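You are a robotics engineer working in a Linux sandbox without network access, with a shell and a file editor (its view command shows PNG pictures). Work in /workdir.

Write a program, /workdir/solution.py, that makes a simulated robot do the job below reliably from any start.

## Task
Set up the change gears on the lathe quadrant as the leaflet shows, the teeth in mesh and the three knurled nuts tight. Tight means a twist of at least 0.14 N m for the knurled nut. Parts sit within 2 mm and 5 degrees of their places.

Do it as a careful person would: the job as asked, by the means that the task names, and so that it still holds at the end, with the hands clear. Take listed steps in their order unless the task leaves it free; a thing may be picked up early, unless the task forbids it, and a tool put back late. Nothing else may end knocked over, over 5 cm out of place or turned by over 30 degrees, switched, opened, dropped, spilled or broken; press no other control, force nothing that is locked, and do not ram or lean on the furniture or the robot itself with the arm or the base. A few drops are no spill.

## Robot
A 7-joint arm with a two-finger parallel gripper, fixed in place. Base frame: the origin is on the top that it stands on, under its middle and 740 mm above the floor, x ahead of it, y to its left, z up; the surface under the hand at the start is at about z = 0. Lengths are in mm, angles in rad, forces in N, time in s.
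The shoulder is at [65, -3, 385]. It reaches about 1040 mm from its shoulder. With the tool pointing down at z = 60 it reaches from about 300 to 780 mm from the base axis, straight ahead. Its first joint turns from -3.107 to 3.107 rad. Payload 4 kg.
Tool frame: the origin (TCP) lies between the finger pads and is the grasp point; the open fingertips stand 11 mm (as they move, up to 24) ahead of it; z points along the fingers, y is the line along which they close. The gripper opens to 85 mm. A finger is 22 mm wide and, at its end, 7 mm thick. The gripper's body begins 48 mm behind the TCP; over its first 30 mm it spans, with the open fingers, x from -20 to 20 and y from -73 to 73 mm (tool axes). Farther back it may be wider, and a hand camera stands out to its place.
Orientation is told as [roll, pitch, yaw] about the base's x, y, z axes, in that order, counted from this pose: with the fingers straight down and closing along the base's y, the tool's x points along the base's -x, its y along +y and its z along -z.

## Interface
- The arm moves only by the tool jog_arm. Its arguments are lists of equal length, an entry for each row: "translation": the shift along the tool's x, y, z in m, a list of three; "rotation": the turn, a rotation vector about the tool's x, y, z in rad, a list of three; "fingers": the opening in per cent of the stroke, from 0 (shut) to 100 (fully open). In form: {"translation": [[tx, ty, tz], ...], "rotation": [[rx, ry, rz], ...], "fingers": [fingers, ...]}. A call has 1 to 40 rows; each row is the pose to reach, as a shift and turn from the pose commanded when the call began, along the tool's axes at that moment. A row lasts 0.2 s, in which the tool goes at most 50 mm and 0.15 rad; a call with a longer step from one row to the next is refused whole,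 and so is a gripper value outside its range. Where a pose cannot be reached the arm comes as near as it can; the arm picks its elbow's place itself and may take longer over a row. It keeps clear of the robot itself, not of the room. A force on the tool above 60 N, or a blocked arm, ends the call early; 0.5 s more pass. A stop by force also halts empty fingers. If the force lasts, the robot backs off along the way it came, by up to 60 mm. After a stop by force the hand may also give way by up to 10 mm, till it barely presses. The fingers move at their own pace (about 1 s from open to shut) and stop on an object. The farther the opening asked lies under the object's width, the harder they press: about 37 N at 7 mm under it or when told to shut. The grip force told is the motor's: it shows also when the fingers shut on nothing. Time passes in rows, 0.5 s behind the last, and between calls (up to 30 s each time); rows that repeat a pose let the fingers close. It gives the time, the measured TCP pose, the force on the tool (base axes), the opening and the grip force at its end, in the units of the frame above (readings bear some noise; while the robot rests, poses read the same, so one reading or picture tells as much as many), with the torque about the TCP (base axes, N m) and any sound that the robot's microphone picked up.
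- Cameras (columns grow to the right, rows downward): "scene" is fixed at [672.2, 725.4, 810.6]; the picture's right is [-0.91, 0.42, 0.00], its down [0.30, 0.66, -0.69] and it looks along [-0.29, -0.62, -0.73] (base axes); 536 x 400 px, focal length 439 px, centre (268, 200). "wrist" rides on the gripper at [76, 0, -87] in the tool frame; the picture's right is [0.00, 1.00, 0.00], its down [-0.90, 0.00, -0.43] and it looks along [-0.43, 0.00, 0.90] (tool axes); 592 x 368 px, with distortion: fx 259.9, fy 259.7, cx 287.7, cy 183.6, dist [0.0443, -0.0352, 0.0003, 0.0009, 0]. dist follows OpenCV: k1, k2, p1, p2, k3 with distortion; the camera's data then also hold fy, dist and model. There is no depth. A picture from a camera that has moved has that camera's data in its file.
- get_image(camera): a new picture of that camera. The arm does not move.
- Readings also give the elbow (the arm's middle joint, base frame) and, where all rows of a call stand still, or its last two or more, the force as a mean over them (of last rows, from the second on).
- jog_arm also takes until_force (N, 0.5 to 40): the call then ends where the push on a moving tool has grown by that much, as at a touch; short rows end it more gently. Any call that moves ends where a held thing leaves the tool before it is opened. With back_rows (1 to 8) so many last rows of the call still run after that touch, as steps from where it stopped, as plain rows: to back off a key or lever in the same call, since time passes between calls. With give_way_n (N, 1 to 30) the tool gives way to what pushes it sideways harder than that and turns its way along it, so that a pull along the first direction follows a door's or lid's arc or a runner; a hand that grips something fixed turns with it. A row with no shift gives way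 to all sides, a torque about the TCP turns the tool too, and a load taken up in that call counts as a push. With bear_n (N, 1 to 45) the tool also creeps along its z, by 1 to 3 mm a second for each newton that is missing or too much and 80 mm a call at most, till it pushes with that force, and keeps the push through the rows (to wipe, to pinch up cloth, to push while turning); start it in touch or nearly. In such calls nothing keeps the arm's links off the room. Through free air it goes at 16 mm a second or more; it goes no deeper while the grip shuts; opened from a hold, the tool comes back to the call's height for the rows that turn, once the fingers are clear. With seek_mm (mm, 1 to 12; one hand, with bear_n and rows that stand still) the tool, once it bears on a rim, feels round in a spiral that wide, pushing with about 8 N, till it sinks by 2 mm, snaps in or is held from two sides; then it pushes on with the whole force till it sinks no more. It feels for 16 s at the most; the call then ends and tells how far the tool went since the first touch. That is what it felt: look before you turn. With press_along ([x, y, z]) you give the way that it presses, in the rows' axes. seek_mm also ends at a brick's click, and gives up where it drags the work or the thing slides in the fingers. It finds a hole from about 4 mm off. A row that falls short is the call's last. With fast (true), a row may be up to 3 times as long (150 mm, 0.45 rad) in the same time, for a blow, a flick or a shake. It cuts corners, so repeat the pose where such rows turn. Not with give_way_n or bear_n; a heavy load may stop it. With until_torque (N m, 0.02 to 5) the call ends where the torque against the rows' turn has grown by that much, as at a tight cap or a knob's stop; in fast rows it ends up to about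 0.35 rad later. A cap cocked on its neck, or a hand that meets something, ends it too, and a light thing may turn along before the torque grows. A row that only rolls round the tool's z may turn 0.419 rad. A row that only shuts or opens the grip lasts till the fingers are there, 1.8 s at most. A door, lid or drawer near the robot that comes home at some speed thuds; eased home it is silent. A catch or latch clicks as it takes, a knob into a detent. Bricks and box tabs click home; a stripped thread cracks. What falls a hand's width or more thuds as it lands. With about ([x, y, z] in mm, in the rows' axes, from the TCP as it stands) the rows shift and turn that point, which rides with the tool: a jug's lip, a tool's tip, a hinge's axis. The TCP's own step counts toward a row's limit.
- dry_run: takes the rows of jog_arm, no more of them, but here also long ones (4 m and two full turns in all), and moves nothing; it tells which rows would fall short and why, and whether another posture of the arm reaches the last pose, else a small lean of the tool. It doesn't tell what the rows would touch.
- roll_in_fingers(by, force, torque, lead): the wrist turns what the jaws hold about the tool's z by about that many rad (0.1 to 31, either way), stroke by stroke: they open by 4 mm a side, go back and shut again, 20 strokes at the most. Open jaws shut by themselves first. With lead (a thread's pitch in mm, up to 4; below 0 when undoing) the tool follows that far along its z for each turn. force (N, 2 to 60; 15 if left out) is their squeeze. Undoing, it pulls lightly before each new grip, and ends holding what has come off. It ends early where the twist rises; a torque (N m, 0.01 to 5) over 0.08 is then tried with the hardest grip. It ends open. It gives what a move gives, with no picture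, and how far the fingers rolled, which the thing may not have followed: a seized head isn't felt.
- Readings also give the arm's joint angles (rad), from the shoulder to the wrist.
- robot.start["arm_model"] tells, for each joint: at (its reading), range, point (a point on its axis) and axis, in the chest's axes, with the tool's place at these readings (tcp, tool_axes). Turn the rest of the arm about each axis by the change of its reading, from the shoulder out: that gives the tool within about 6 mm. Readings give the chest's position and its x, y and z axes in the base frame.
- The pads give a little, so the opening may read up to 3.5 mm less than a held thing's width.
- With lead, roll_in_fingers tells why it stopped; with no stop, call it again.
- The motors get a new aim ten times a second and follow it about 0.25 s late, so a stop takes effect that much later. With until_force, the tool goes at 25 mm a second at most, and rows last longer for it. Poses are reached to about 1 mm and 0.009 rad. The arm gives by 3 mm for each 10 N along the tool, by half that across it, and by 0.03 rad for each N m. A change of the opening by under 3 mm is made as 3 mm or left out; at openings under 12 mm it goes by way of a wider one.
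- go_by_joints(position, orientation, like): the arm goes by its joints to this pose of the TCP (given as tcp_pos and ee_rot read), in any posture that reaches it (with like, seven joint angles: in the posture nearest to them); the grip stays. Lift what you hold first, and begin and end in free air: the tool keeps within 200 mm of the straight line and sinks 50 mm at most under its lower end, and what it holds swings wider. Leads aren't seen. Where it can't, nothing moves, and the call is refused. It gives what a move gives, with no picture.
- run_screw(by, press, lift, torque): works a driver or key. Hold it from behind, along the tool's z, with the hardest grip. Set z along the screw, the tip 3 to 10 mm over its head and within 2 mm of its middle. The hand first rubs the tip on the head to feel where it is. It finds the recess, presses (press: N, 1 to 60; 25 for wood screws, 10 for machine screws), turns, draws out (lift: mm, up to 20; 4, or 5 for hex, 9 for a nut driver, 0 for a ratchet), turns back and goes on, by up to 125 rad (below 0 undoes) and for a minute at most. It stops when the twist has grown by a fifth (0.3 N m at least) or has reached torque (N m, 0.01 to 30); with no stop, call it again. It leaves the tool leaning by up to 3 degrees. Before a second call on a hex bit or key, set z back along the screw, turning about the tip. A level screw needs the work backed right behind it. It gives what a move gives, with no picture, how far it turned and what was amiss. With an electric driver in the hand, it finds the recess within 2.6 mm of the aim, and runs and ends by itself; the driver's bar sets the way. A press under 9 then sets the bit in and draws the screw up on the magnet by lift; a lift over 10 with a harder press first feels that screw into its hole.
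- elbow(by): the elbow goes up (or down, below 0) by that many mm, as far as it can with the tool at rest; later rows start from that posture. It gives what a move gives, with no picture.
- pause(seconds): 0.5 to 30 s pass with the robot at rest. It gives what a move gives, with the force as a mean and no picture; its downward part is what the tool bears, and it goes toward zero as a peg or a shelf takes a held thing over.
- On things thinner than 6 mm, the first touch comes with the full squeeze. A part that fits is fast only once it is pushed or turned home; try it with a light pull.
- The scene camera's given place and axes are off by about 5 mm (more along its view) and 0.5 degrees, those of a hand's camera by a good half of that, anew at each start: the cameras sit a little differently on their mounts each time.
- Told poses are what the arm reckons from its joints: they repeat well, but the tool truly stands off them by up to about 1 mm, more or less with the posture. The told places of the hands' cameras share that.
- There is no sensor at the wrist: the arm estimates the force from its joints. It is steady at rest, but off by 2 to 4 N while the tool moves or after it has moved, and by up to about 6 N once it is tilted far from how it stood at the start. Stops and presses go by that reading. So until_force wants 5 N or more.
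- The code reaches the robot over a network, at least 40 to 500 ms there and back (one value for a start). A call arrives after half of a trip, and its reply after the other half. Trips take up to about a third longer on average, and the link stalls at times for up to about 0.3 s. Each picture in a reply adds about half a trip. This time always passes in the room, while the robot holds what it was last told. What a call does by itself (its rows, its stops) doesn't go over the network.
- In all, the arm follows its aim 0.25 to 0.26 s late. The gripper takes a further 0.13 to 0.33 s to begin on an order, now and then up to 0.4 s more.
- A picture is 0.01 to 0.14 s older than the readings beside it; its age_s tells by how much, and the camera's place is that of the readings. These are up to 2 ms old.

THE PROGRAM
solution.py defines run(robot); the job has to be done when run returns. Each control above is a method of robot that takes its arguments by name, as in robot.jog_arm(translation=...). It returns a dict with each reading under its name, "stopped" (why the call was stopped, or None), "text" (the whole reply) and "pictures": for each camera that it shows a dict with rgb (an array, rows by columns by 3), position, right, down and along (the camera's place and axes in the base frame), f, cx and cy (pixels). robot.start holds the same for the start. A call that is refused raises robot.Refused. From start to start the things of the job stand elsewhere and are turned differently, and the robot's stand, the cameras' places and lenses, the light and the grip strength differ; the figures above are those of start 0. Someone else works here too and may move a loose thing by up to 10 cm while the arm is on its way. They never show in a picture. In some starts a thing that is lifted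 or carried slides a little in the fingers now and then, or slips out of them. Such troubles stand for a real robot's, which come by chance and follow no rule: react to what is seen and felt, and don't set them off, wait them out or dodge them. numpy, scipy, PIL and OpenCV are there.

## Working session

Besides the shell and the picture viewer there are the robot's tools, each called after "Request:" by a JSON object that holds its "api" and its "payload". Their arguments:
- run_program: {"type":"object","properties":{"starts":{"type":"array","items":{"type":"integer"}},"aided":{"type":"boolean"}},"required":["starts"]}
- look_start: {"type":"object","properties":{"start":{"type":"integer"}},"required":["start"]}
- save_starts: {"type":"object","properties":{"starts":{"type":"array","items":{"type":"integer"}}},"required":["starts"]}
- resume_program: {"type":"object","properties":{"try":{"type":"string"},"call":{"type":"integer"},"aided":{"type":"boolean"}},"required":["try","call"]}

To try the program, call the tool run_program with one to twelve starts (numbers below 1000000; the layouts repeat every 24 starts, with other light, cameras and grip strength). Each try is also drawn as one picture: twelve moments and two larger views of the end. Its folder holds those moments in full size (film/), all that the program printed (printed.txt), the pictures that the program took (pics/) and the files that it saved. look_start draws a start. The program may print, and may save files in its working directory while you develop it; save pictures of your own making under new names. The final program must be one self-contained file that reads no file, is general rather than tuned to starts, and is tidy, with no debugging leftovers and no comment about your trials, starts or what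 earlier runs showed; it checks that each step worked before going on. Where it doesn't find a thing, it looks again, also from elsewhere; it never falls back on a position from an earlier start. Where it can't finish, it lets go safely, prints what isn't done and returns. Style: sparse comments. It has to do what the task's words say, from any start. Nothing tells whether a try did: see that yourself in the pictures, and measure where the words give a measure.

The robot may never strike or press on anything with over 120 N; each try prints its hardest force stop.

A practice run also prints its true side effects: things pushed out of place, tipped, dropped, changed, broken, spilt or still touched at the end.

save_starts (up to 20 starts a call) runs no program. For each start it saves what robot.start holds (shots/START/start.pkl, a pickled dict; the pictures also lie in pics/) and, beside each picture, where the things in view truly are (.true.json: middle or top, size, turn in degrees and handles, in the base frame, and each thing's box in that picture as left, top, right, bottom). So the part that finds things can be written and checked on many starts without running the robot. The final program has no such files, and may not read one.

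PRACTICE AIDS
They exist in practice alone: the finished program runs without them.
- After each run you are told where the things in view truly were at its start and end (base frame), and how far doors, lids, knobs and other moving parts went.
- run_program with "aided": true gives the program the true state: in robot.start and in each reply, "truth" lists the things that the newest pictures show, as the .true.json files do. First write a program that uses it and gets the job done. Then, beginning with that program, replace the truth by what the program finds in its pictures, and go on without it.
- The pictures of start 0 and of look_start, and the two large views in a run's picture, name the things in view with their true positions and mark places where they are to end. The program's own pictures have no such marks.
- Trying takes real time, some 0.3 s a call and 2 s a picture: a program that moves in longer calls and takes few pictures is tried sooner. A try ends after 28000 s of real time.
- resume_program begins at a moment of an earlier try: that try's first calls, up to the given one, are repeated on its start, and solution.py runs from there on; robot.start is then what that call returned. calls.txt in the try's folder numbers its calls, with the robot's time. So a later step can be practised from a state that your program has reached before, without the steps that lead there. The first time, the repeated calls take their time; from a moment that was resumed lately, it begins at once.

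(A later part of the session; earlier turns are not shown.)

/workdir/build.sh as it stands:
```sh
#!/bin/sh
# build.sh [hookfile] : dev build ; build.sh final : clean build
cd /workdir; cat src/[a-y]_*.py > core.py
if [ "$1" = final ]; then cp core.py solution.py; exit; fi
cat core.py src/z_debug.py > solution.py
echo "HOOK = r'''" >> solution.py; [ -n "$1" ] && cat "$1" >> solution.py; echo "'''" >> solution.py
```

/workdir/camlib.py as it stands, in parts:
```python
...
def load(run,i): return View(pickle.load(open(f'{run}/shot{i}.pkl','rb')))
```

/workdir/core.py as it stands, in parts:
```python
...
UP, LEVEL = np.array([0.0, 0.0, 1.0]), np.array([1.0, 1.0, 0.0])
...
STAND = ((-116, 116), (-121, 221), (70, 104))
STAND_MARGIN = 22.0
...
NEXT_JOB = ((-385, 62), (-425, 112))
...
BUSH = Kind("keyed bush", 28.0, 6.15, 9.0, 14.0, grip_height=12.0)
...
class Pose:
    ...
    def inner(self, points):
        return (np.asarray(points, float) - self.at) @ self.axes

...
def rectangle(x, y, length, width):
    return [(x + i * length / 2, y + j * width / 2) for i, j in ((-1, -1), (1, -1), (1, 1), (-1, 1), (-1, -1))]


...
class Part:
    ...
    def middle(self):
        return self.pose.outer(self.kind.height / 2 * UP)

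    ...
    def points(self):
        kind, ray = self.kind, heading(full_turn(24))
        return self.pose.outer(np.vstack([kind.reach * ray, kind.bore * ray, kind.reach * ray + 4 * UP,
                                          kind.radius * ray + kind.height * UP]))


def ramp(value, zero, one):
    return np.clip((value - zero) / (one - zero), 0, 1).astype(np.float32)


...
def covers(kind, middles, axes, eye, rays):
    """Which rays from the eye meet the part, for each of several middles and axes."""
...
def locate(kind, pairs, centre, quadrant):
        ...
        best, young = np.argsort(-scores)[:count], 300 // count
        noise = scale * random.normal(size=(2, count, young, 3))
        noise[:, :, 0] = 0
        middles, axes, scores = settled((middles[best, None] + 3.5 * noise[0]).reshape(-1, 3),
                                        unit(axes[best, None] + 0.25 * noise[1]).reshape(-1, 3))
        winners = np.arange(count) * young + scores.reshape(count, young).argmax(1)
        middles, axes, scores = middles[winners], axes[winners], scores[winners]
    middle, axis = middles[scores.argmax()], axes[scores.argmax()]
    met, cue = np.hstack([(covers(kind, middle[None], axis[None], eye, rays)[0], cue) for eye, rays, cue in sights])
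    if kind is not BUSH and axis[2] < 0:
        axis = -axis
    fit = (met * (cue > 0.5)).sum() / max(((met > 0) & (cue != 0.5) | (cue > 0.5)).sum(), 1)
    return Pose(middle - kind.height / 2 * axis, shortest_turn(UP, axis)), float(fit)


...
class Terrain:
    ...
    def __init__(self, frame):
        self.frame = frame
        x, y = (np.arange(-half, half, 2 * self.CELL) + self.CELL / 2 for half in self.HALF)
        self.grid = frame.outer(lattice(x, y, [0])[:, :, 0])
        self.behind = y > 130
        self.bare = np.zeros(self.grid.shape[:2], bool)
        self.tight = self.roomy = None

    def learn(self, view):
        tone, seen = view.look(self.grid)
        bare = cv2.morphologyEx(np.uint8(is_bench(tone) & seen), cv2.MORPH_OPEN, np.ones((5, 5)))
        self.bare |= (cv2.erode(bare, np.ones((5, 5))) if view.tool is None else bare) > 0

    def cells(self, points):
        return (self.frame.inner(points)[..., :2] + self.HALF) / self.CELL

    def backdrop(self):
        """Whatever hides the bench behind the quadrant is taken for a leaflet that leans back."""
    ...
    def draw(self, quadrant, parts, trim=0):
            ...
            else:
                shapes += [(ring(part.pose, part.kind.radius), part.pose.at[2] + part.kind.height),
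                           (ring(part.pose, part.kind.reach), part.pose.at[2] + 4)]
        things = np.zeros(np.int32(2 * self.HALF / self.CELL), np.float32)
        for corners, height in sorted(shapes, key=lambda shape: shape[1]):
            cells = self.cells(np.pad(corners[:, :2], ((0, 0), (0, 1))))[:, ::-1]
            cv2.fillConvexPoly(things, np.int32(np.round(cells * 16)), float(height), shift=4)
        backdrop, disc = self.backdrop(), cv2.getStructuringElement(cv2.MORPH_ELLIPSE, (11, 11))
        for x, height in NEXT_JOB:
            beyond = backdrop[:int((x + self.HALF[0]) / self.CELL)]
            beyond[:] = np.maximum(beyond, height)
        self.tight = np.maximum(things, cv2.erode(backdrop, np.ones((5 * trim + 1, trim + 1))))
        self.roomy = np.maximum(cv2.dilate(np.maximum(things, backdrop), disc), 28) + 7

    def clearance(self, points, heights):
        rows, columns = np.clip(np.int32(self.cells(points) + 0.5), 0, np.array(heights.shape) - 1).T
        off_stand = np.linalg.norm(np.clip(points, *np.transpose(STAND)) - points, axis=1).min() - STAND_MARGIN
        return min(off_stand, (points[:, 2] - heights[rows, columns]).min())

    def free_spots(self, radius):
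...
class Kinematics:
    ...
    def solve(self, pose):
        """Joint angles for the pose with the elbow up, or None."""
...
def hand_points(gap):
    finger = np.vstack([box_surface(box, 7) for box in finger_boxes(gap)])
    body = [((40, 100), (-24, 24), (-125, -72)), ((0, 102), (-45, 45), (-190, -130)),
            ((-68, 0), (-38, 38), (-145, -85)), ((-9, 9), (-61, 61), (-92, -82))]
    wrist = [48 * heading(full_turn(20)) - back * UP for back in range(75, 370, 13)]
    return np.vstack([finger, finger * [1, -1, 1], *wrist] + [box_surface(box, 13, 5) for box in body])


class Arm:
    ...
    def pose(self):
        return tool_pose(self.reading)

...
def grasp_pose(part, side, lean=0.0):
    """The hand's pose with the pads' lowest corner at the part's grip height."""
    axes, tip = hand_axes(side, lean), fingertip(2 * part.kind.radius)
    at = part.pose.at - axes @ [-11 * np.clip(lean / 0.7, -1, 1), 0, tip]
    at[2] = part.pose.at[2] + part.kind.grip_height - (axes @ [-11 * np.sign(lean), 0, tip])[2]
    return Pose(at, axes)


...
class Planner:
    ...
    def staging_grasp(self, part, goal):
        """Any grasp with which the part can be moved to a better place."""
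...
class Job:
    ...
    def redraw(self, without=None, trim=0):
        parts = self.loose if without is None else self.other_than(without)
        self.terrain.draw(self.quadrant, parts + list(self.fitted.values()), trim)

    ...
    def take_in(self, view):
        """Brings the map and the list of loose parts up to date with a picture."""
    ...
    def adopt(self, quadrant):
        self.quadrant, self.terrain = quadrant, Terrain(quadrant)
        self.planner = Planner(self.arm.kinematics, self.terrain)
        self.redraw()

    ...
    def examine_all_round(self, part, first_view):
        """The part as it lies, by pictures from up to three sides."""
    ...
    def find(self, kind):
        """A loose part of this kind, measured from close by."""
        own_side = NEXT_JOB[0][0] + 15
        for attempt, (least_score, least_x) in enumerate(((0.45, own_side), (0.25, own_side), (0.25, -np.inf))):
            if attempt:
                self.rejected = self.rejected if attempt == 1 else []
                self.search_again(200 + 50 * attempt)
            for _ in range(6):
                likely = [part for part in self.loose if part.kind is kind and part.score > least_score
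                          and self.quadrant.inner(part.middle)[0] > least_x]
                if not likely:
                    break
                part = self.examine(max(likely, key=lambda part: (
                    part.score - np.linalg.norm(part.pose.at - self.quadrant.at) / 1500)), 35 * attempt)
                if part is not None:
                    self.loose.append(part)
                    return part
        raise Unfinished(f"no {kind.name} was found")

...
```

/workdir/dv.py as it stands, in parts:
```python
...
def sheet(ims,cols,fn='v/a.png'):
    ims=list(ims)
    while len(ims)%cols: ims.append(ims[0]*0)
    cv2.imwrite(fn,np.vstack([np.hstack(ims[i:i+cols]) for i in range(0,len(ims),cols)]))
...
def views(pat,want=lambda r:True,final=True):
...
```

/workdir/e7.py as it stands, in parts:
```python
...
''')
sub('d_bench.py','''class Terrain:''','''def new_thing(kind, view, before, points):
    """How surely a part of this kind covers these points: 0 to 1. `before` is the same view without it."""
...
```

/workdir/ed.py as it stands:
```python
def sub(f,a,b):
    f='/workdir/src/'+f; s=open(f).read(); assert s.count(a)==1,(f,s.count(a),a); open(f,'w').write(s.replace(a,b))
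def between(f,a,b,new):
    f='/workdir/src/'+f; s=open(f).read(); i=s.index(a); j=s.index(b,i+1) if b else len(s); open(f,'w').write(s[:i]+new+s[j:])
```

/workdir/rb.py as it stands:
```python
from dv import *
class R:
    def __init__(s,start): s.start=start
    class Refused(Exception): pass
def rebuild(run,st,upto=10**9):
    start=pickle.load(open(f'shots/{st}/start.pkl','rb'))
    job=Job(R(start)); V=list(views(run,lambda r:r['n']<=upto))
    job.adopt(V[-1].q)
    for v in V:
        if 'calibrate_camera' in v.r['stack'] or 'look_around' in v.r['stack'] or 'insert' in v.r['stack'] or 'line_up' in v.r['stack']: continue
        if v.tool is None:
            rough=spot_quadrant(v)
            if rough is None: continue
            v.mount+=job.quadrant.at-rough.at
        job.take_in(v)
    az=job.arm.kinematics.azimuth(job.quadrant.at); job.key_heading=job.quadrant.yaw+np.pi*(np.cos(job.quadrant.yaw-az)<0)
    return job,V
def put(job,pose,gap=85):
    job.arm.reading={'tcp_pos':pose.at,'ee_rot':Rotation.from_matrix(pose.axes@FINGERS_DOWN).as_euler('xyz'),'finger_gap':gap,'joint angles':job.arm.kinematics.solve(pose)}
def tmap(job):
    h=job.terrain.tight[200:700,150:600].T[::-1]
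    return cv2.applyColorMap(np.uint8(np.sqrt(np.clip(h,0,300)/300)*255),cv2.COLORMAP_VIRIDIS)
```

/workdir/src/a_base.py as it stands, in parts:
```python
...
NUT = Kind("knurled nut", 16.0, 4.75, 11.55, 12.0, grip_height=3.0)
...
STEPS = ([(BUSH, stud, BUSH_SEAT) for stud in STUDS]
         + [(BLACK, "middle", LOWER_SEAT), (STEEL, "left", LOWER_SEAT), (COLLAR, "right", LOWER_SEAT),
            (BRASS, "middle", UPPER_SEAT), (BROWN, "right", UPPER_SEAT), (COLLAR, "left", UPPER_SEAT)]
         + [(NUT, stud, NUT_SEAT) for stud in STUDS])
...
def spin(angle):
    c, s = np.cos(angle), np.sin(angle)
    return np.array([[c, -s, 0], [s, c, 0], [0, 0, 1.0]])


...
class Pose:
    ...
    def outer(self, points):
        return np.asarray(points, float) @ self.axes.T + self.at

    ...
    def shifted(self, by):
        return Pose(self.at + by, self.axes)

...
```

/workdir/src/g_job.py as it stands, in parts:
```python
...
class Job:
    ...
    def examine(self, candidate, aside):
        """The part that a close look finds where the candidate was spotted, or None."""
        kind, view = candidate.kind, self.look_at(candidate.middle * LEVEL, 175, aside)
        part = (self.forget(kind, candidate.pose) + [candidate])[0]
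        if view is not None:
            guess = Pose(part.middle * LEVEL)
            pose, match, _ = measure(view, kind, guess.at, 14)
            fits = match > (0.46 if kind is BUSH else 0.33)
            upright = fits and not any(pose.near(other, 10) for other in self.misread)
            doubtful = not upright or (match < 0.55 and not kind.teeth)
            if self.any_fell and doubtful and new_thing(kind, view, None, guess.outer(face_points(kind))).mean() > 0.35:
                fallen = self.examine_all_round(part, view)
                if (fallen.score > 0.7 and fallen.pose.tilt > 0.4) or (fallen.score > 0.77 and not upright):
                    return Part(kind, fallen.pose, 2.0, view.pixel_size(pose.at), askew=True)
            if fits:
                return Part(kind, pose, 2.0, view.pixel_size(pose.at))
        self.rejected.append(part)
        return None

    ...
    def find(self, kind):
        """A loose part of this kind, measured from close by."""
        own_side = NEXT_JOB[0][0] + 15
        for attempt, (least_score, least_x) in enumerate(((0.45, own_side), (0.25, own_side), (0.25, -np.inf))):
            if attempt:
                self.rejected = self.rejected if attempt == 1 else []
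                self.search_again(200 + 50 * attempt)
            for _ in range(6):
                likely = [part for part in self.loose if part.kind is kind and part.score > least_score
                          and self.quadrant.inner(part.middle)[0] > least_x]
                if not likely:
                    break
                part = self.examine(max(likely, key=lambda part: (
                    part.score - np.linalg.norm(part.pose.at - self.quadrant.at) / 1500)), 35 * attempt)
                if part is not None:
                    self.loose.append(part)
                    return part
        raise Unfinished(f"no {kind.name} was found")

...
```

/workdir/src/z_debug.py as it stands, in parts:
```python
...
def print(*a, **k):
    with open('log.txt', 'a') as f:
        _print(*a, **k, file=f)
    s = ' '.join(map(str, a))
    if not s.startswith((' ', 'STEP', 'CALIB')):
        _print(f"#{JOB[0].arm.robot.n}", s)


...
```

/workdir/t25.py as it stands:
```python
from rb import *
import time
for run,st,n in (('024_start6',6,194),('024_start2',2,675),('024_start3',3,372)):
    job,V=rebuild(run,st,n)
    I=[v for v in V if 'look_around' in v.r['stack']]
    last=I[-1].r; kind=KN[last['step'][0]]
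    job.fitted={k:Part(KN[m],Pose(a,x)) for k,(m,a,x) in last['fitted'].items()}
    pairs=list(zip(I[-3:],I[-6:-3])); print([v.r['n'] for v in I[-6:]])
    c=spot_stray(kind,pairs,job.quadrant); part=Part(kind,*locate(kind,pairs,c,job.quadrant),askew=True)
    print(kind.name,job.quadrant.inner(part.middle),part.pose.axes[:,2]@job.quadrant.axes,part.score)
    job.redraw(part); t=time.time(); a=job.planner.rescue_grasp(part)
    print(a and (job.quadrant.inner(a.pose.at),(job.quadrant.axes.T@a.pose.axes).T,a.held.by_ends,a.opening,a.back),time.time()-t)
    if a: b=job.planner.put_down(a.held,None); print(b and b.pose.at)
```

View /workdir/v/a.png

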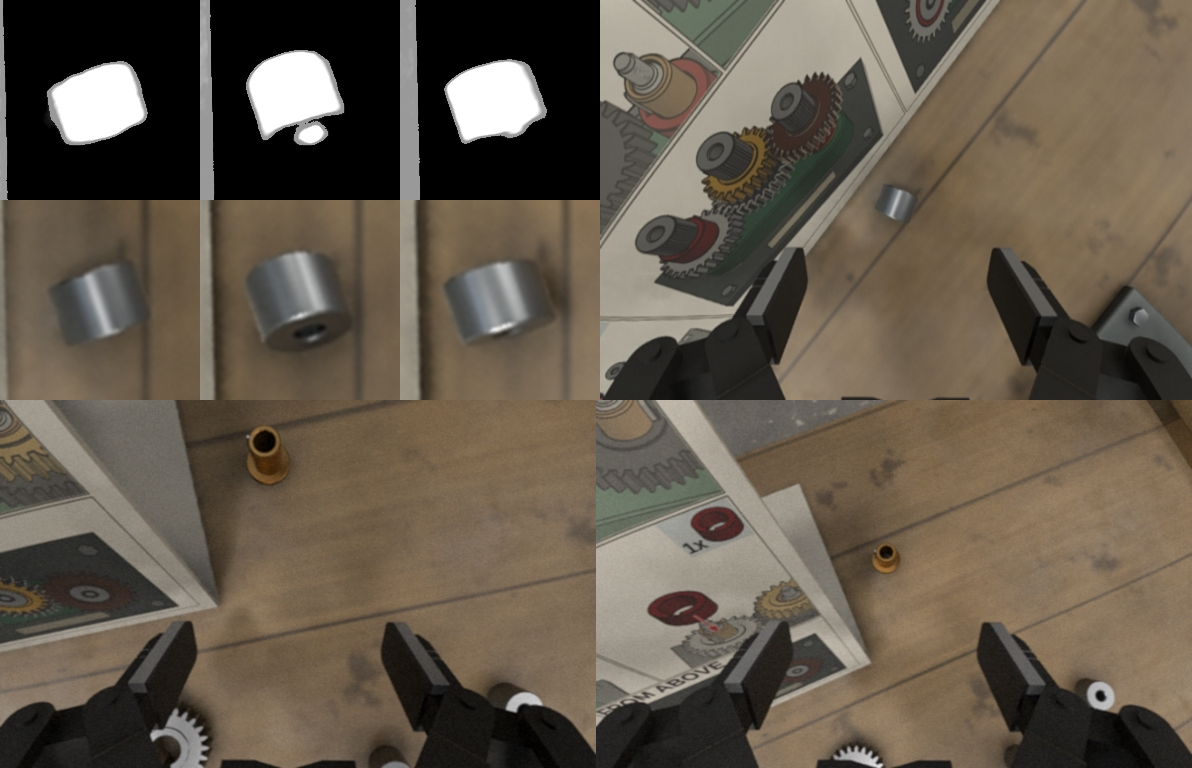

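```bash
cd /workdir && cat > t29.py <<'E'
from rb import *
ims=[]
for run,st,n in (('026_start36',36,395),('026_start36',36,617),('026_start33',33,44)):
    job,V=rebuild(run,st,n); job.redraw()
    t=[t for v in V for t in v.truth if 'change' in t['name']][0]; print(t)
    im=tmap(job); q=job.quadrant
    def px(p): c=job.terrain.cells(np.array(p,float)); return int(c[0]-200),int(449-(c[1]-150))
    L=Pose(np.array(t['centre'],float),spin(np.radians(t['yaw']))); s=t['size']
    cv2.polylines(im,[np.int32([px(L.outer([x,y,0])) for x,y in rectangle(0,0,s[0],s[1])])],True,(0,0,255),1)
    for p in job.loose:
        if p.score>0.25: cv2.circle(im,px(p.pose.at),3,(255,255,255) if p.kind is NUT else (0,160,255),1)
    bare=np.uint8(cv2.resize(np.uint8(job.terrain.bare),None,fx=2,fy=2)[200:700,150:600].T[::-1]*255)
    ims.append(np.vstack([im[:330],np.dstack([bare[:330]]*3)]))
sheet(ims,3)
E
python3 t29.py
```

```text
{'name': 'change gear leaflet', 'centre': [553.0, 556.0, 133.0], 'size': [420.0, 193.0, 265.0], 'yaw': 1.0, 'tilt': 0, 'foot_top_z': [0.0, 265.0]}
{'name': 'change gear leaflet', 'centre': [553.0, 556.0, 133.0], 'size': [420.0, 193.0, 265.0], 'yaw': 1.0, 'tilt': 0, 'foot_top_z': [0.0, 265.0]}
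{'name': 'change gear leaflet', 'centre': [477.0, 544.0, 133.0], 'size': [420.0, 193.0, 265.0], 'yaw': 0.0, 'tilt': 0, 'foot_top_z': [0.0, 265.0]}
```

View /workdir/v/a.png

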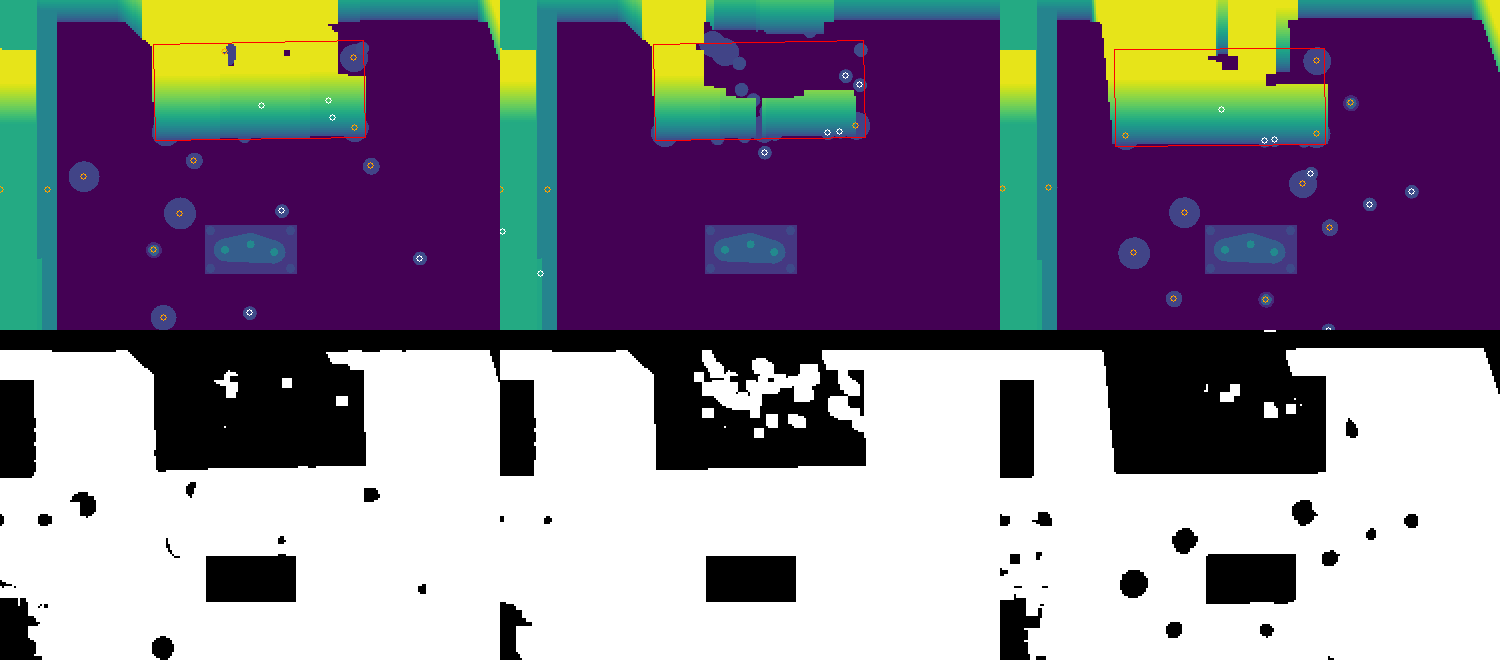

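```bash
cd /workdir && python3 - <<'E'
from ed import *
sub('d_bench.py','''        self.bare |= (cv2.erode(bare, np.ones((5, 5))) if view.tool is None else bare) > 0
''','''        if view.tool is None:
            bare = cv2.erode(bare, np.ones((5, 5)))
        _, labels, stats, _ = cv2.connectedComponentsWithStats(bare, connectivity=4)
        self.bare |= (bare > 0) & (stats[labels, cv2.CC_STAT_AREA] > 900)
''')
sub('d_bench.py','''        for x, height in NEXT_JOB:
            beyond = backdrop[:int((x + self.HALF[0]) / self.CELL)]
            beyond[:] = np.maximum(beyond, height)
        self.tight = np.maximum(things, cv2.erode(backdrop, np.ones((5 * trim + 1, trim + 1))))
        self.roomy = np.maximum(cv2.dilate(np.maximum(things, backdrop), disc), 28) + 7
''','''        next_job = np.zeros_like(things)
        for x, height in NEXT_JOB:
            next_job[:int((x + self.HALF[0]) / self.CELL)] = height
        self.hidden = cv2.erode(backdrop, np.ones((17, 17)))
        self.tight = np.max([things, cv2.erode(backdrop, np.ones((trim + 1, trim + 1))), next_job * (trim < 12)], 0)
        self.roomy = np.maximum(cv2.dilate(np.max([things, backdrop, next_job], 0), disc), 28) + 7
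''')
sub('d_bench.py','self.tight = self.roomy = None','self.tight = self.roomy = self.hidden = None')
sub('d_bench.py','''    def clearance(self, points, heights):
        rows, columns = np.clip(np.int32(self.cells(points) + 0.5), 0, np.array(heights.shape) - 1).T
        off_stand = np.linalg.norm(np.clip(points, *np.transpose(STAND)) - points, axis=1).min() - STAND_MARGIN
        return min(off_stand, (points[:, 2] - heights[rows, columns]).min())
''','''    def height_at(self, points, heights):
        rows, columns = np.clip(np.int32(self.cells(points) + 0.5), 0, np.array(heights.shape) - 1).T
        return heights[rows, columns]

    def in_leaflet(self, point):
        return self.height_at(point, self.hidden) > 25

    def clearance(self, points, heights):
        off_stand = np.linalg.norm(np.clip(points, *np.transpose(STAND)) - points, axis=1).min() - STAND_MARGIN
        return min(off_stand, (points[:, 2] - self.height_at(points, heights)).min())
''')
sub('g_job.py','''                          and self.quadrant.inner(part.middle)[0] > least_x]''','''                          and self.quadrant.inner(part.middle)[0] > least_x and not self.terrain.in_leaflet(part.middle)]''')
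between('d_bench.py','    met, cue = np.hstack([(covers(kind, middle[None]','    return Pose(middle - kind.height','''    met = np.array([covers(kind, middle[None], axis[None], eye, rays).reshape(38, 38) for eye, rays, _ in sights])
    cue = np.reshape([cue for *_, cue in sights], met.shape)
    around = np.array([cv2.dilate(np.uint8(each), np.ones((9, 9))) for each in met]) > met
    shown = ramp(cue, 0.5, 0.8)
    fit = shown[met].sum() / max((cue[met] != 0.5).sum() + shown[around].sum(), 1)
    if kind is not BUSH and axis[2] < 0:
        axis = -axis
''')
E
sh build.sh; awk 'length>120{print FILENAME": "FNR": "length}' core.py; python3 t29.py >/dev/null; cat > t30.py <<'E'
from rb import *
import sys,re
run=sys.argv[1]; st=int(run.split('start')[1])
start=pickle.load(open(f'shots/{st}/start.pkl','rb')); job=Job(R(start)); V=list(views(run)); job.adopt(V[-1].q)
last=None; i=0; out=[]
while i<len(V):
    v=V[i]; i+=1
    if v.tool is None or not any(s in v.r['stack'] for s in ('look_at','find_quadrant')): continue
    job.take_in(v)
    if v.r['who']=='examine' and i+1<len(V) and V[i].r['who']==V[i+1].r['who']=='examine_all_round':
        g=[v,V[i],V[i+1]]; i+=2
        for w in g[1:]: job.take_in(w)
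        kind=KN[v.r['step'][0]]
        L=open(f'runs/{run}/log.txt').read()
        m=re.search(rf"#{g[2].r['n']-1} .*?\n(?:.*\n)*?   locate .*? q\[(.*?)\] tilt (\d+) fit (\S+)",L)
        c=job.quadrant.outer([float(x) for x in m[1].split()])
        it=iter(g[1:]); job.look_at=lambda *a,**k: next(it)
        r=job.examine_all_round(Part(kind,Pose(c*LEVEL+[2,-2,0])),v)
        t=min([np.linalg.norm(np.array(t['centre'])-r.middle) for w in g for t in w.truth if t['name']==kind.name],default=-1)
        out.append(f"{kind.name[:7]} q{job.quadrant.inner(r.middle)[:2].round()} tilt {np.degrees(r.pose.tilt):.0f} old {m[3]} new {r.score:.2f} d {t:.0f} {'L' if job.terrain.in_leaflet(r.middle) else ''}")
print(run,*sorted(set(out))[:14],sep='\n  ')
E
for r in 026_start36 025_start3 025_start6 024_start3 024_start2 023_start6; do python3 t30.py $r > v/$r.txt 2>&1 & done; wait; cat v/02*.txt | cut -c1-110
```

```text
core.py: 1390: 121
024_start2
  keyed b q[  -3. -146.] tilt 102 old 0.86 new 0.76 d 1 
  keyed b q[ 24. 137.] tilt 101 old 0.88 new 0.92 d 1 
  keyed b q[-49. -98.] tilt 102 old 0.91 new 0.91 d 1 
  red spa q[81. 90.] tilt 88 old 0.92 new 0.93 d 1 
025_start3
  keyed b q[-151.   -8.] tilt 70 old 0.85 new 0.88 d 1 
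  keyed b q[-42. -74.] tilt 102 old 0.93 new 0.91 d 0 
  knurled q[ 206. -207.] tilt 84 old 0.88 new 0.80 d -1 
  knurled q[47. 67.] tilt 84 old 0.87 new 0.82 d -1 
  knurled q[48. 70.] tilt 81 old 0.86 new 0.82 d -1 bash:  8110 Killed                     python3 t30.py $r > v/$r.txt 2>&1
```

View /workdir/v/a.png

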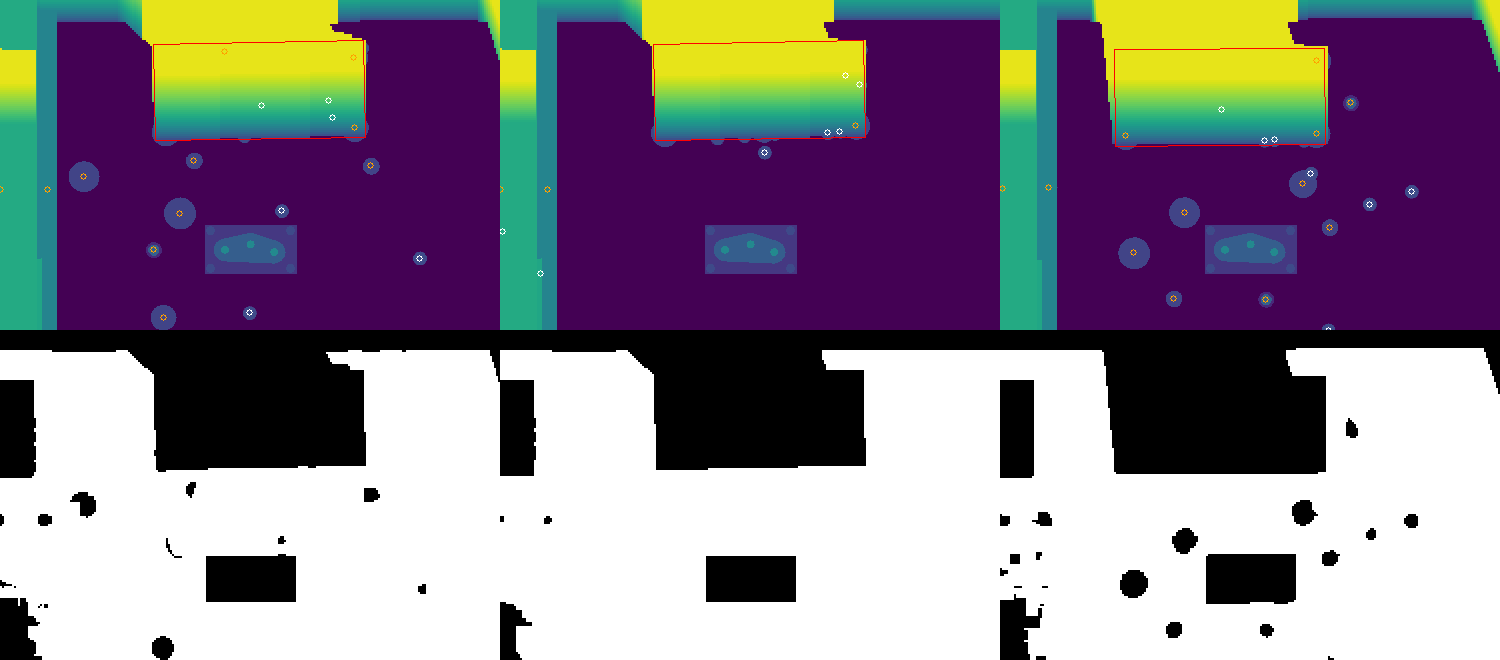

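```bash
cd /workdir && sed -i "s/V=list(views(run));/V=list(views(run,lambda r:any(s in r['stack'] for s in ('look_at','find_quadrant'))));/" t30.py && for r in 026_start36 023_start6 025_start6; do timeout 250 python3 t30.py $r 2>&1 | cut -c1-110; done; cat > t31.py <<'E'
from rb import *
job,V=rebuild('026_start33',33,44)
part=[p for p in job.loose if p.kind is BUSH and np.hypot(*(p.pose.at[:2]-[738,533]))<20][0]
part.pose=Pose(np.array([738,533.,0]),spin(np.radians(143)))
job.fitted={k:Part(KN[m],Pose(a,x)) for k,(m,a,x) in V[-1].r['fitted'].items()}
goal=job.goal(STEPS[1])
for trim in (0,4,8,12):
    job.redraw(part,trim); a=job.planner.staging_grasp(part,goal)
    if a:
        worst=1e9
        for s in np.linspace(0,1,10):
          for gap in (18,round(a.opening)):
            P=a.pose.shifted(s*a.back).outer(hand_points(gap)); d=P[:,1]-447.5
            inside=(d>0)&(d<193)&(P[:,2]<np.minimum(2.05*d+5,265))
            if inside.any(): worst=min(worst,(P[inside,0]-687).min())
        print(trim,a.pose.at,a.pose.axes[:,2],a.back,a.opening,'side clearance',worst)
    else: print(trim,None)
E
python3 t31.py
```

```text
026_start36
  keyed b q[  87. -118.] tilt 101 old 0.94 new 0.92 d 0 
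  knurled q[ 16. 311.] tilt 34 old 0.25 new 0.50 d 117 L
  knurled q[ 16. 315.] tilt 52 old 0.24 new 0.44 d 121 L
  knurled q[ 27. 195.] tilt 87 old 0.62 new 0.80 d 2 
  knurled q[ 28. 195.] tilt 83 old 0.64 new 0.82 d 2 
  knurled q[ 28. 195.] tilt 84 old 0.55 new 0.76 d 1 
  knurled q[ 28. 195.] tilt 85 old 0.56 new 0.76 d 2 
  knurled q[ 38. 234.] tilt 37 old 0.33 new 0.52 d 40 
  knurled q[ 39. 287.] tilt 51 old 0.24 new 0.45 d 93 L
  knurled q[-500.  120.] tilt 82 old 0.81 new 0.30 d 468 
  knurled q[-501.  118.] tilt 89 old 0.83 new 0.30 d 469 
  knurled q[139. 235.] tilt 39 old 0.35 new 0.45 d 118 
  knurled q[154. 280.] tilt 50 old 0.24 new 0.48 d 152 L
  knurled q[159. 286.] tilt 44 old 0.23 new 0.46 d 160 L
023_start6
  keyed b q[ 138. -255.] tilt 1 old 0.90 new 0.91 d 1 
  keyed b q[-159.   -6.] tilt 102 old 0.76 new 0.92 d 1 
  keyed b q[-159.   -7.] tilt 101 old 0.87 new 0.93 d 0 
  keyed b q[-215.  -46.] tilt 101 old 0.44 new 0.83 d 1 
  keyed b q[-215.  -48.] tilt 102 old 0.45 new 0.86 d 1 
  keyed b q[-215.  -48.] tilt 102 old 0.51 new 0.89 d 1 
  keyed b q[-216.  -46.] tilt 103 old 0.51 new 0.87 d 1 
  keyed b q[-216.  -46.] tilt 105 old 0.45 new 0.80 d 2 
  keyed b q[-404.  119.] tilt 10 old 0.71 new 0.37 d 251 
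  keyed b q[-404.  120.] tilt 14 old 0.74 new 0.36 d 251 
  keyed b q[-405.  120.] tilt 12 old 0.72 new 0.40 d 255 
  keyed b q[-405.  122.] tilt 20 old 0.68 new 0.40 d 256 
  keyed b q[-406.  120.] tilt 11 old 0.72 new 0.38 d 255 
  keyed b q[-498.  119.] tilt 6 old 0.70 new 0.40 d 330 
025_start6
  keyed b q[  -0. -217.] tilt 101 old 0.83 new 0.75 d 1 
  keyed b q[ -19. -220.] tilt 101 old 0.90 new 0.79 d 1 
  keyed b q[ -90. -131.] tilt 101 old 0.87 new 0.79 d 1 
  keyed b q[ 20. 112.] tilt 102 old 0.84 new 0.77 d 1 
  keyed b q[-136.  -57.] tilt 95 old 0.36 new 0.25 d 88 
0 None
4 None
8 None
12 None
```

```bash
cd /workdir && python3 - <<'E'
from ed import *
sub('g_job.py','if (fallen.score > 0.7 and fallen.pose.tilt > 0.4) or (fallen.score > 0.77 and not upright):','if fallen.score > 0.63 and (fallen.pose.tilt > 0.4 or not upright):')
sub('g_job.py','''                likely = [part for part in self.loose if part.kind is kind and part.score > least_score
                          and self.quadrant.inner(part.middle)[0] > least_x and not self.terrain.in_leaflet(part.middle)]''','''                likely = [part for part in self.loose
                          if part.kind is kind and part.score > least_score
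                          and self.quadrant.inner(part.middle)[0] > least_x and not self.terrain.in_leaflet(part.middle)]''')
sub('g_job.py','''                          if part.kind is kind and part.score > least_score
                          and self.quadrant.inner(part.middle)[0] > least_x and not self.terrain.in_leaflet(part.middle)]''','''                          if part.kind is kind and part.score > least_score and not self.terrain.in_leaflet(part.middle)
                          and self.quadrant.inner(part.middle)[0] > least_x]''')
E
sh build.sh; python3 t25.py | grep -E "^(keyed|knurl|red)"; cat > t32.py <<'E'
from rb import *
job,V=rebuild('026_start33',33,44)
part=[p for p in job.loose if p.kind is BUSH and np.hypot(*(p.pose.at[:2]-[738,533]))<20][0]
part.pose=Pose(np.array([738,533.,0]),spin(np.radians(143)))
job.redraw(part,0); K=job.arm.kinematics; print(K.shoulder,K.lengths)
def side_clear(pose,gap):
    P=pose.outer(hand_points(gap)); d=P[:,1]-447.5
    inside=(d>0)&(d<193)&(P[:,2]<np.minimum(2.05*d+5,265))
    return (P[inside,0]-687).min() if inside.any() else 99
for lean in (24,35,43,50,56,62,68,75):
    row=[]
    for side in range(30,131,10):
        pose=grasp_pose(part,np.radians(side),np.radians(lean))
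        ok=K.solve(pose) is not None
        row.append(f"{side}:{min(side_clear(pose,18),side_clear(pose,26)):.0f}/{pose.outer(hand_points(26))[:,2].min():.0f}" if ok else f"{side}:--")
    print(lean,*row)
E
python3 t32.py; grep -l "start9$" -d skip runs 2>/dev/null; ls -d runs/*start9; 
```

```text
keyed bush [ 29.26 -40.6   16.81] [ 0.99 -0.08 -0.11] 0.7477334850909627
knurled nut [-28.54  40.36  18.96] [-1.   -0.01  0.06] 0.46429100375163357
red spacing collar [50.72 -5.93 57.91] [ 0.36 -0.13  0.92] 0.8669568738919077
[ 60.     0.09 384.8 ] [420.8 314.4 309.5]
24 30:-- 40:-- 50:-- 60:-- 70:-- 80:-- 90:-- 100:-- 110:-- 120:-- 130:--
35 30:-90/12 40:-72/12 50:-48/12 60:-43/12 70:-32/12 80:-- 90:-- 100:-- 110:-- 120:-- 130:--
43 30:-106/12 40:-78/12 50:-57/12 60:-45/12 70:-35/12 80:-23/12 90:-- 100:-- 110:-- 120:-- 130:--
50 30:-121/12 40:-89/12 50:-61/12 60:-50/12 70:-36/12 80:-24/12 90:-- 100:-- 110:-- 120:-- 130:--
56 30:-126/12 40:-92/12 50:-66/12 60:-53/12 70:-38/12 80:-25/12 90:-- 100:-- 110:-- 120:-- 130:--
62 30:-129/6 40:-101/6 50:-69/6 60:-56/6 70:-40/6 80:-26/6 90:-- 100:-- 110:-- 120:-- 130:--
68 30:-131/-6 40:-110/-6 50:-73/-6 60:-58/-6 70:-41/-6 80:-26/-6 90:-- 100:-- 110:-- 120:-- 130:--
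75 30:-137/-21 40:-116/-21 50:-77/-21 60:-60/-21 70:-45/-21 80:-27/-21 90:-- 100:-- 110:-- 120:-- 130:--
runs/011_start9
runs/012_start9
```

```bash
cd /workdir && ls && cat build.sh && wc -l src/* && cat src/f_plan.py
```

```text
Q.pkl
build.sh
camlib.py
core.py
dv.py
e1.py
e2.py
e3.py
e4.py
e5.py
e6.py
e7.py
e8.py
e9.py
ed.py
ev.sh
fake.py
geo.py
geo4.npy
h_drop.py
h_dry.py
h_nonut.py
h_nuts.py
h_tmp.py
kin.py
lib0.py
lib1.py
log.sh
mont.py
pics
rb.py
runs
shots
sm.sh
solution.py
src
start0
t1.py
t10.py
t11.py
t12.py
t13.py
t14.py
t15.py
t16.py
t17.py
t18.py
t19.py
t2.py
t20.py
t21.py
t22.py
t23.py
t24.py
t25.py
t26.py
t27.py
t28.py
t29.py
t3.py
t30.py
t31.py
t32.py
t4.py
t5.py
t6.py
t7.py
t8.py
t9.py
t9b.py
up.py
v
#!/bin/sh
# build.sh [hookfile] : dev build ; build.sh final : clean build
cd /workdir; cat src/[a-y]_*.py > core.py
if [ "$1" = final ]; then cp core.py solution.py; exit; fi
cat core.py src/z_debug.py > solution.py
echo "HOOK = r'''" >> solution.py; [ -n "$1" ] && cat "$1" >> solution.py; echo "'''" >> solution.py
  169 src/a_base.py
  106 src/b_view.py
  282 src/c_fit.py
  274 src/d_bench.py
  196 src/e_arm.py
  181 src/f_plan.py
  504 src/g_job.py
  138 src/z_debug.py
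 1850 total


# ---------------------------------------------------------------- planning

def grasp_pose(part, side, lean=0.0):
    """The hand's pose with the pads' lowest corner at the part's grip height."""
    axes, tip = hand_axes(side, lean), fingertip(2 * part.kind.radius)
    at = part.pose.at - axes @ [-11 * np.clip(lean / 0.7, -1, 1), 0, tip]
    at[2] = part.pose.at[2] + part.kind.grip_height - (axes @ [-11 * np.sign(lean), 0, tip])[2]
    return Pose(at, axes)


def grip_sides(kind):
    """Angles from the key at which the pads sit well, the smallest first."""
    if kind.teeth:
        angles = wrap(full_turn(kind.teeth) + np.pi / kind.teeth - np.pi / 2)
    else:
        angles = wrap(full_turn(36))
    if kind is BUSH:
        angles = angles[abs(np.sin(angles)) < 0.7]
    return sorted(angles, key=abs)


def righting_lean(held):
    """The hand's lean at which the held part stands upright."""
    return 0.0 if held.by_ends else float(np.arctan2(held.pose.axes[0, 2], -held.pose.axes[2, 2]))


def meshing_yaw(kind, at, near, other):
    """The yaw nearest to `near` at which a gear's teeth fall into the other gear's gaps."""
    line = bearing(at - other.pose.at)
    phase = other.kind.teeth * (other.pose.yaw - line) + kind.teeth * (near - line - np.pi)
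    return near + wrap(np.pi - phase) / kind.teeth


@dataclass
class Approach:
    """A straight way in to a pose, and out again."""
    pose: Pose
    back: np.ndarray
    opening: float
    held: Part

    @property
    def entry(self):
        return self.pose.shifted(self.back)


class Planner:
    """Finds poses that the arm can reach without touching anything."""

    def __init__(self, kinematics, terrain):
        self.kinematics, self.terrain = kinematics, terrain
        self.barred = []

    def is_open(self, pose):
        return not any(pose.near(other, 12, 0.2) for other in self.barred) and self.kinematics.solve(pose) is not None

    def room(self, pose, gap, held=None):
        """How far the hand and what it holds stay above a safe height for travel."""
        points = hand_points(round(gap))
        if held is not None:
            points = np.vstack([points, held.points])
        return self.terrain.clearance(pose.outer(points), self.terrain.roomy)

    def approach(self, pose, held, spare):
        gaps = round(held.width), round(min(held.width + spare, STROKE))
        hand = pose.outer(np.vstack([hand_points(gap) for gap in gaps]))
        if self.terrain.clearance(hand, self.terrain.tight) < 0.5 or not self.is_open(pose):
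            return None
        for way in (UP, pose.axes[:, 2] / pose.axes[2, 2]):
            moving = hand if way is UP else np.vstack([hand, pose.outer(held.points)])
            for hover in (42, 58, 75, 100, 140):
                entry = pose.shifted(hover * way)
                if all(self.room(entry, gap, held) > 0 for gap in (*gaps, STROKE)):
                    if self.is_open(entry) and all(
                            self.terrain.clearance(moving + lift * way, self.terrain.tight) > 0.5
                            for lift in range(8, hover, 8)):
                        return Approach(pose, hover * way, gaps[1], held)
                    break
        return None

    def grasp(self, part, side, lean=0.0):
        pose = grasp_pose(part, side, lean)
        held = Part(part.kind, pose.inverse() @ part.pose)
        return self.approach(pose, held, 16) or self.approach(pose, held, 8)

    def direct_grasp(self, part, goal):
        """An upright grasp with which the part can go straight onto its stud."""
        best = self.kinematics.azimuth(part.pose.at) if part.kind is NUT else part.pose.yaw
        for offset in grip_sides(part.kind):
            if abs(offset) > 1.0 and part.kind is not NUT:
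                break
            approach = self.grasp(part, best + offset)
            if approach and (part.kind is NUT or all(
                    self.approach(goal.spun(turn) @ approach.held.pose.inverse(), approach.held, 9)
                    for turn in (-0.15, 0.15))):
                return approach
        return None

    def staging_grasp(self, part, goal):
        """Any grasp with which the part can be moved to a better place."""
        azimuth = self.kinematics.azimuth(part.pose.at)
        sides = grip_sides(part.kind) + list(full_turn(90) * (not part.kind.teeth))
        leans = np.radians([0, 12, -12, 24, -24, 35, -35, -45, 43, 50, 56, 62])
        choices = [(abs(lean) + 0.1 * abs(wrap(part.pose.yaw + offset - azimuth))
                    + 2 * (part.kind is BUSH and abs(np.sin(offset)) > 0.7), part.pose.yaw + offset, lean)
                   for offset in set(sides) for lean in leans]
        for _, side, lean in sorted(choices):
            approach = self.grasp(part, side, lean)
            if approach and self.put_down(approach.held, goal):
                return approach
        return None

    def rescue_grasp(self, part):
        """A grasp across the rim, or else by the ends, of a part that lies askew or on the quadrant."""
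        kind, axis = part.kind, part.pose.axes[:, 2]
        azimuth = self.kinematics.azimuth(part.middle)
        flipped = part.pose @ Pose(kind.height * UP, np.diag([1.0, -1.0, -1.0]))
        choices = []
        for side, lean in itertools.product(full_turn(24), np.radians([0, 15, -15, 30, -30, 42, -42, 55])):
            axes = hand_axes(side, lean)
            skew = axes[:, 1] @ axis
            by_ends = abs(skew) > 0.93
            if not by_ends and abs(skew) > 0.13 + 0.4 * abs(axis[2]):
                continue
            axes = shortest_turn(axes[:, 1], unit(skew * axis if by_ends else axes[:, 1] - skew * axis)) @ axes
            body = flipped if kind is not BUSH and axes[:, 2] @ axis > 0 else part.pose
            held = Part(kind, Pose(np.zeros(3), axes.T @ body.axes))
            needed = righting_lean(held)
            effort = (0.6 * abs(lean) + 2 * abs(axes[2, 1]) + 2 * max(0, needed - 0.9, -0.6 - needed)
                      + 0.1 * abs(wrap(side - azimuth)) + 4 * by_ends)
            spots = (19, 2) if kind is BUSH and not by_ends else (kind.height / 2,)
            asides = (0, 4, -4, 8, -8) + (12, -12, 15, -15) * int(by_ends)
            for spot, aside, depth in itertools.product(spots, asides, (9, 6, 3.5, 1.5)):
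                pose = Pose(body.outer(spot * UP) - axes @ [aside, 0, fingertip(held.width) - depth], axes)
                cost = effort + (aside / 9) ** 2 + (2 / depth) ** 2 + 0.5 * (spot < 5)
                choices.append((cost, pose, Part(kind, pose.inverse() @ body, askew=True)))
        for _, pose, held in sorted(choices, key=lambda choice: choice[0]):
            for spare in (16, 8):
                approach = self.approach(pose, held, spare + 2 * (kind.reach - kind.radius) * (not held.by_ends))
                if approach:
                    return approach
        return None

    def put_down(self, held, goal):
        """A way to stand the held part on a free spot from which it can be fitted, or as upright as can be."""
        needed = righting_lean(held)
        leans = sorted({np.clip(needed, *limits) for limits in ((-0.8, 1.1), (-0.6, 0.95), (-0.4, 0.75))},
                       key=lambda lean: max(abs(lean - needed), 0.3) + abs(lean) / 10)
        for lean, radius in itertools.product(leans, (70, 50)):
            for spot in self.terrain.free_spots(radius)[:60]:
                for turn in (0, 0.5, -0.5, 1.2, -1.2, 2.4, -2.4):
                    axes = hand_axes(self.kinematics.azimuth(spot) + turn, lean)
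                    lowest = min((held.points @ axes[2]).min(),
                                 (hand_points(round(held.width)) @ axes[2]).min() - 1)
                    pose = Pose((spot - axes @ held.middle) * LEVEL - lowest * UP, axes)
                    approach = self.approach(pose, held, 12)
                    part = Part(held.kind, Pose(spot, spin((pose @ held.pose).yaw)))
                    if approach and (held.askew or self.direct_grasp(part, goal)):
                        return approach
        return None

    def vantages(self, target, height, aside):
        """Poses from which the wrist camera looks down on the target from about that far aside, the best first."""
        azimuth = self.kinematics.azimuth(target)
        slants = [np.zeros(3)] + [far * heading(azimuth + angle) for far in (35, 75) for angle in full_turn(8)]
        choices = itertools.product(slants, (0, 40, 90, 160), (0.44, 0.25, 0.7, 0.9),
                                    (0, 0.7, -0.7, 1.5, -1.5, 2.5, -2.5))

        def cost(choice):
            slant, rise, lean, turn = choice
            return 1.5 * abs(np.linalg.norm(slant) - aside) + rise + 60 * abs(lean - 0.44) + 12 * abs(turn)

        for slant, rise, lean, turn in sorted(choices, key=cost):
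            axes, eye = hand_axes(azimuth + turn, lean), target + slant + (height + rise) * UP
            right, down, along = (target - eye) @ axes @ CAMERA_AXES
            pose = Pose(eye - axes @ CAMERA_AT, axes)
            in_view = np.hypot(right, down) < 0.45 * along and (down < 0.05 * along or abs(right) < 0.2 * along)
            if in_view and self.kinematics.solve(pose) is not None and self.room(pose, STROKE) > 0:
                yield pose
```

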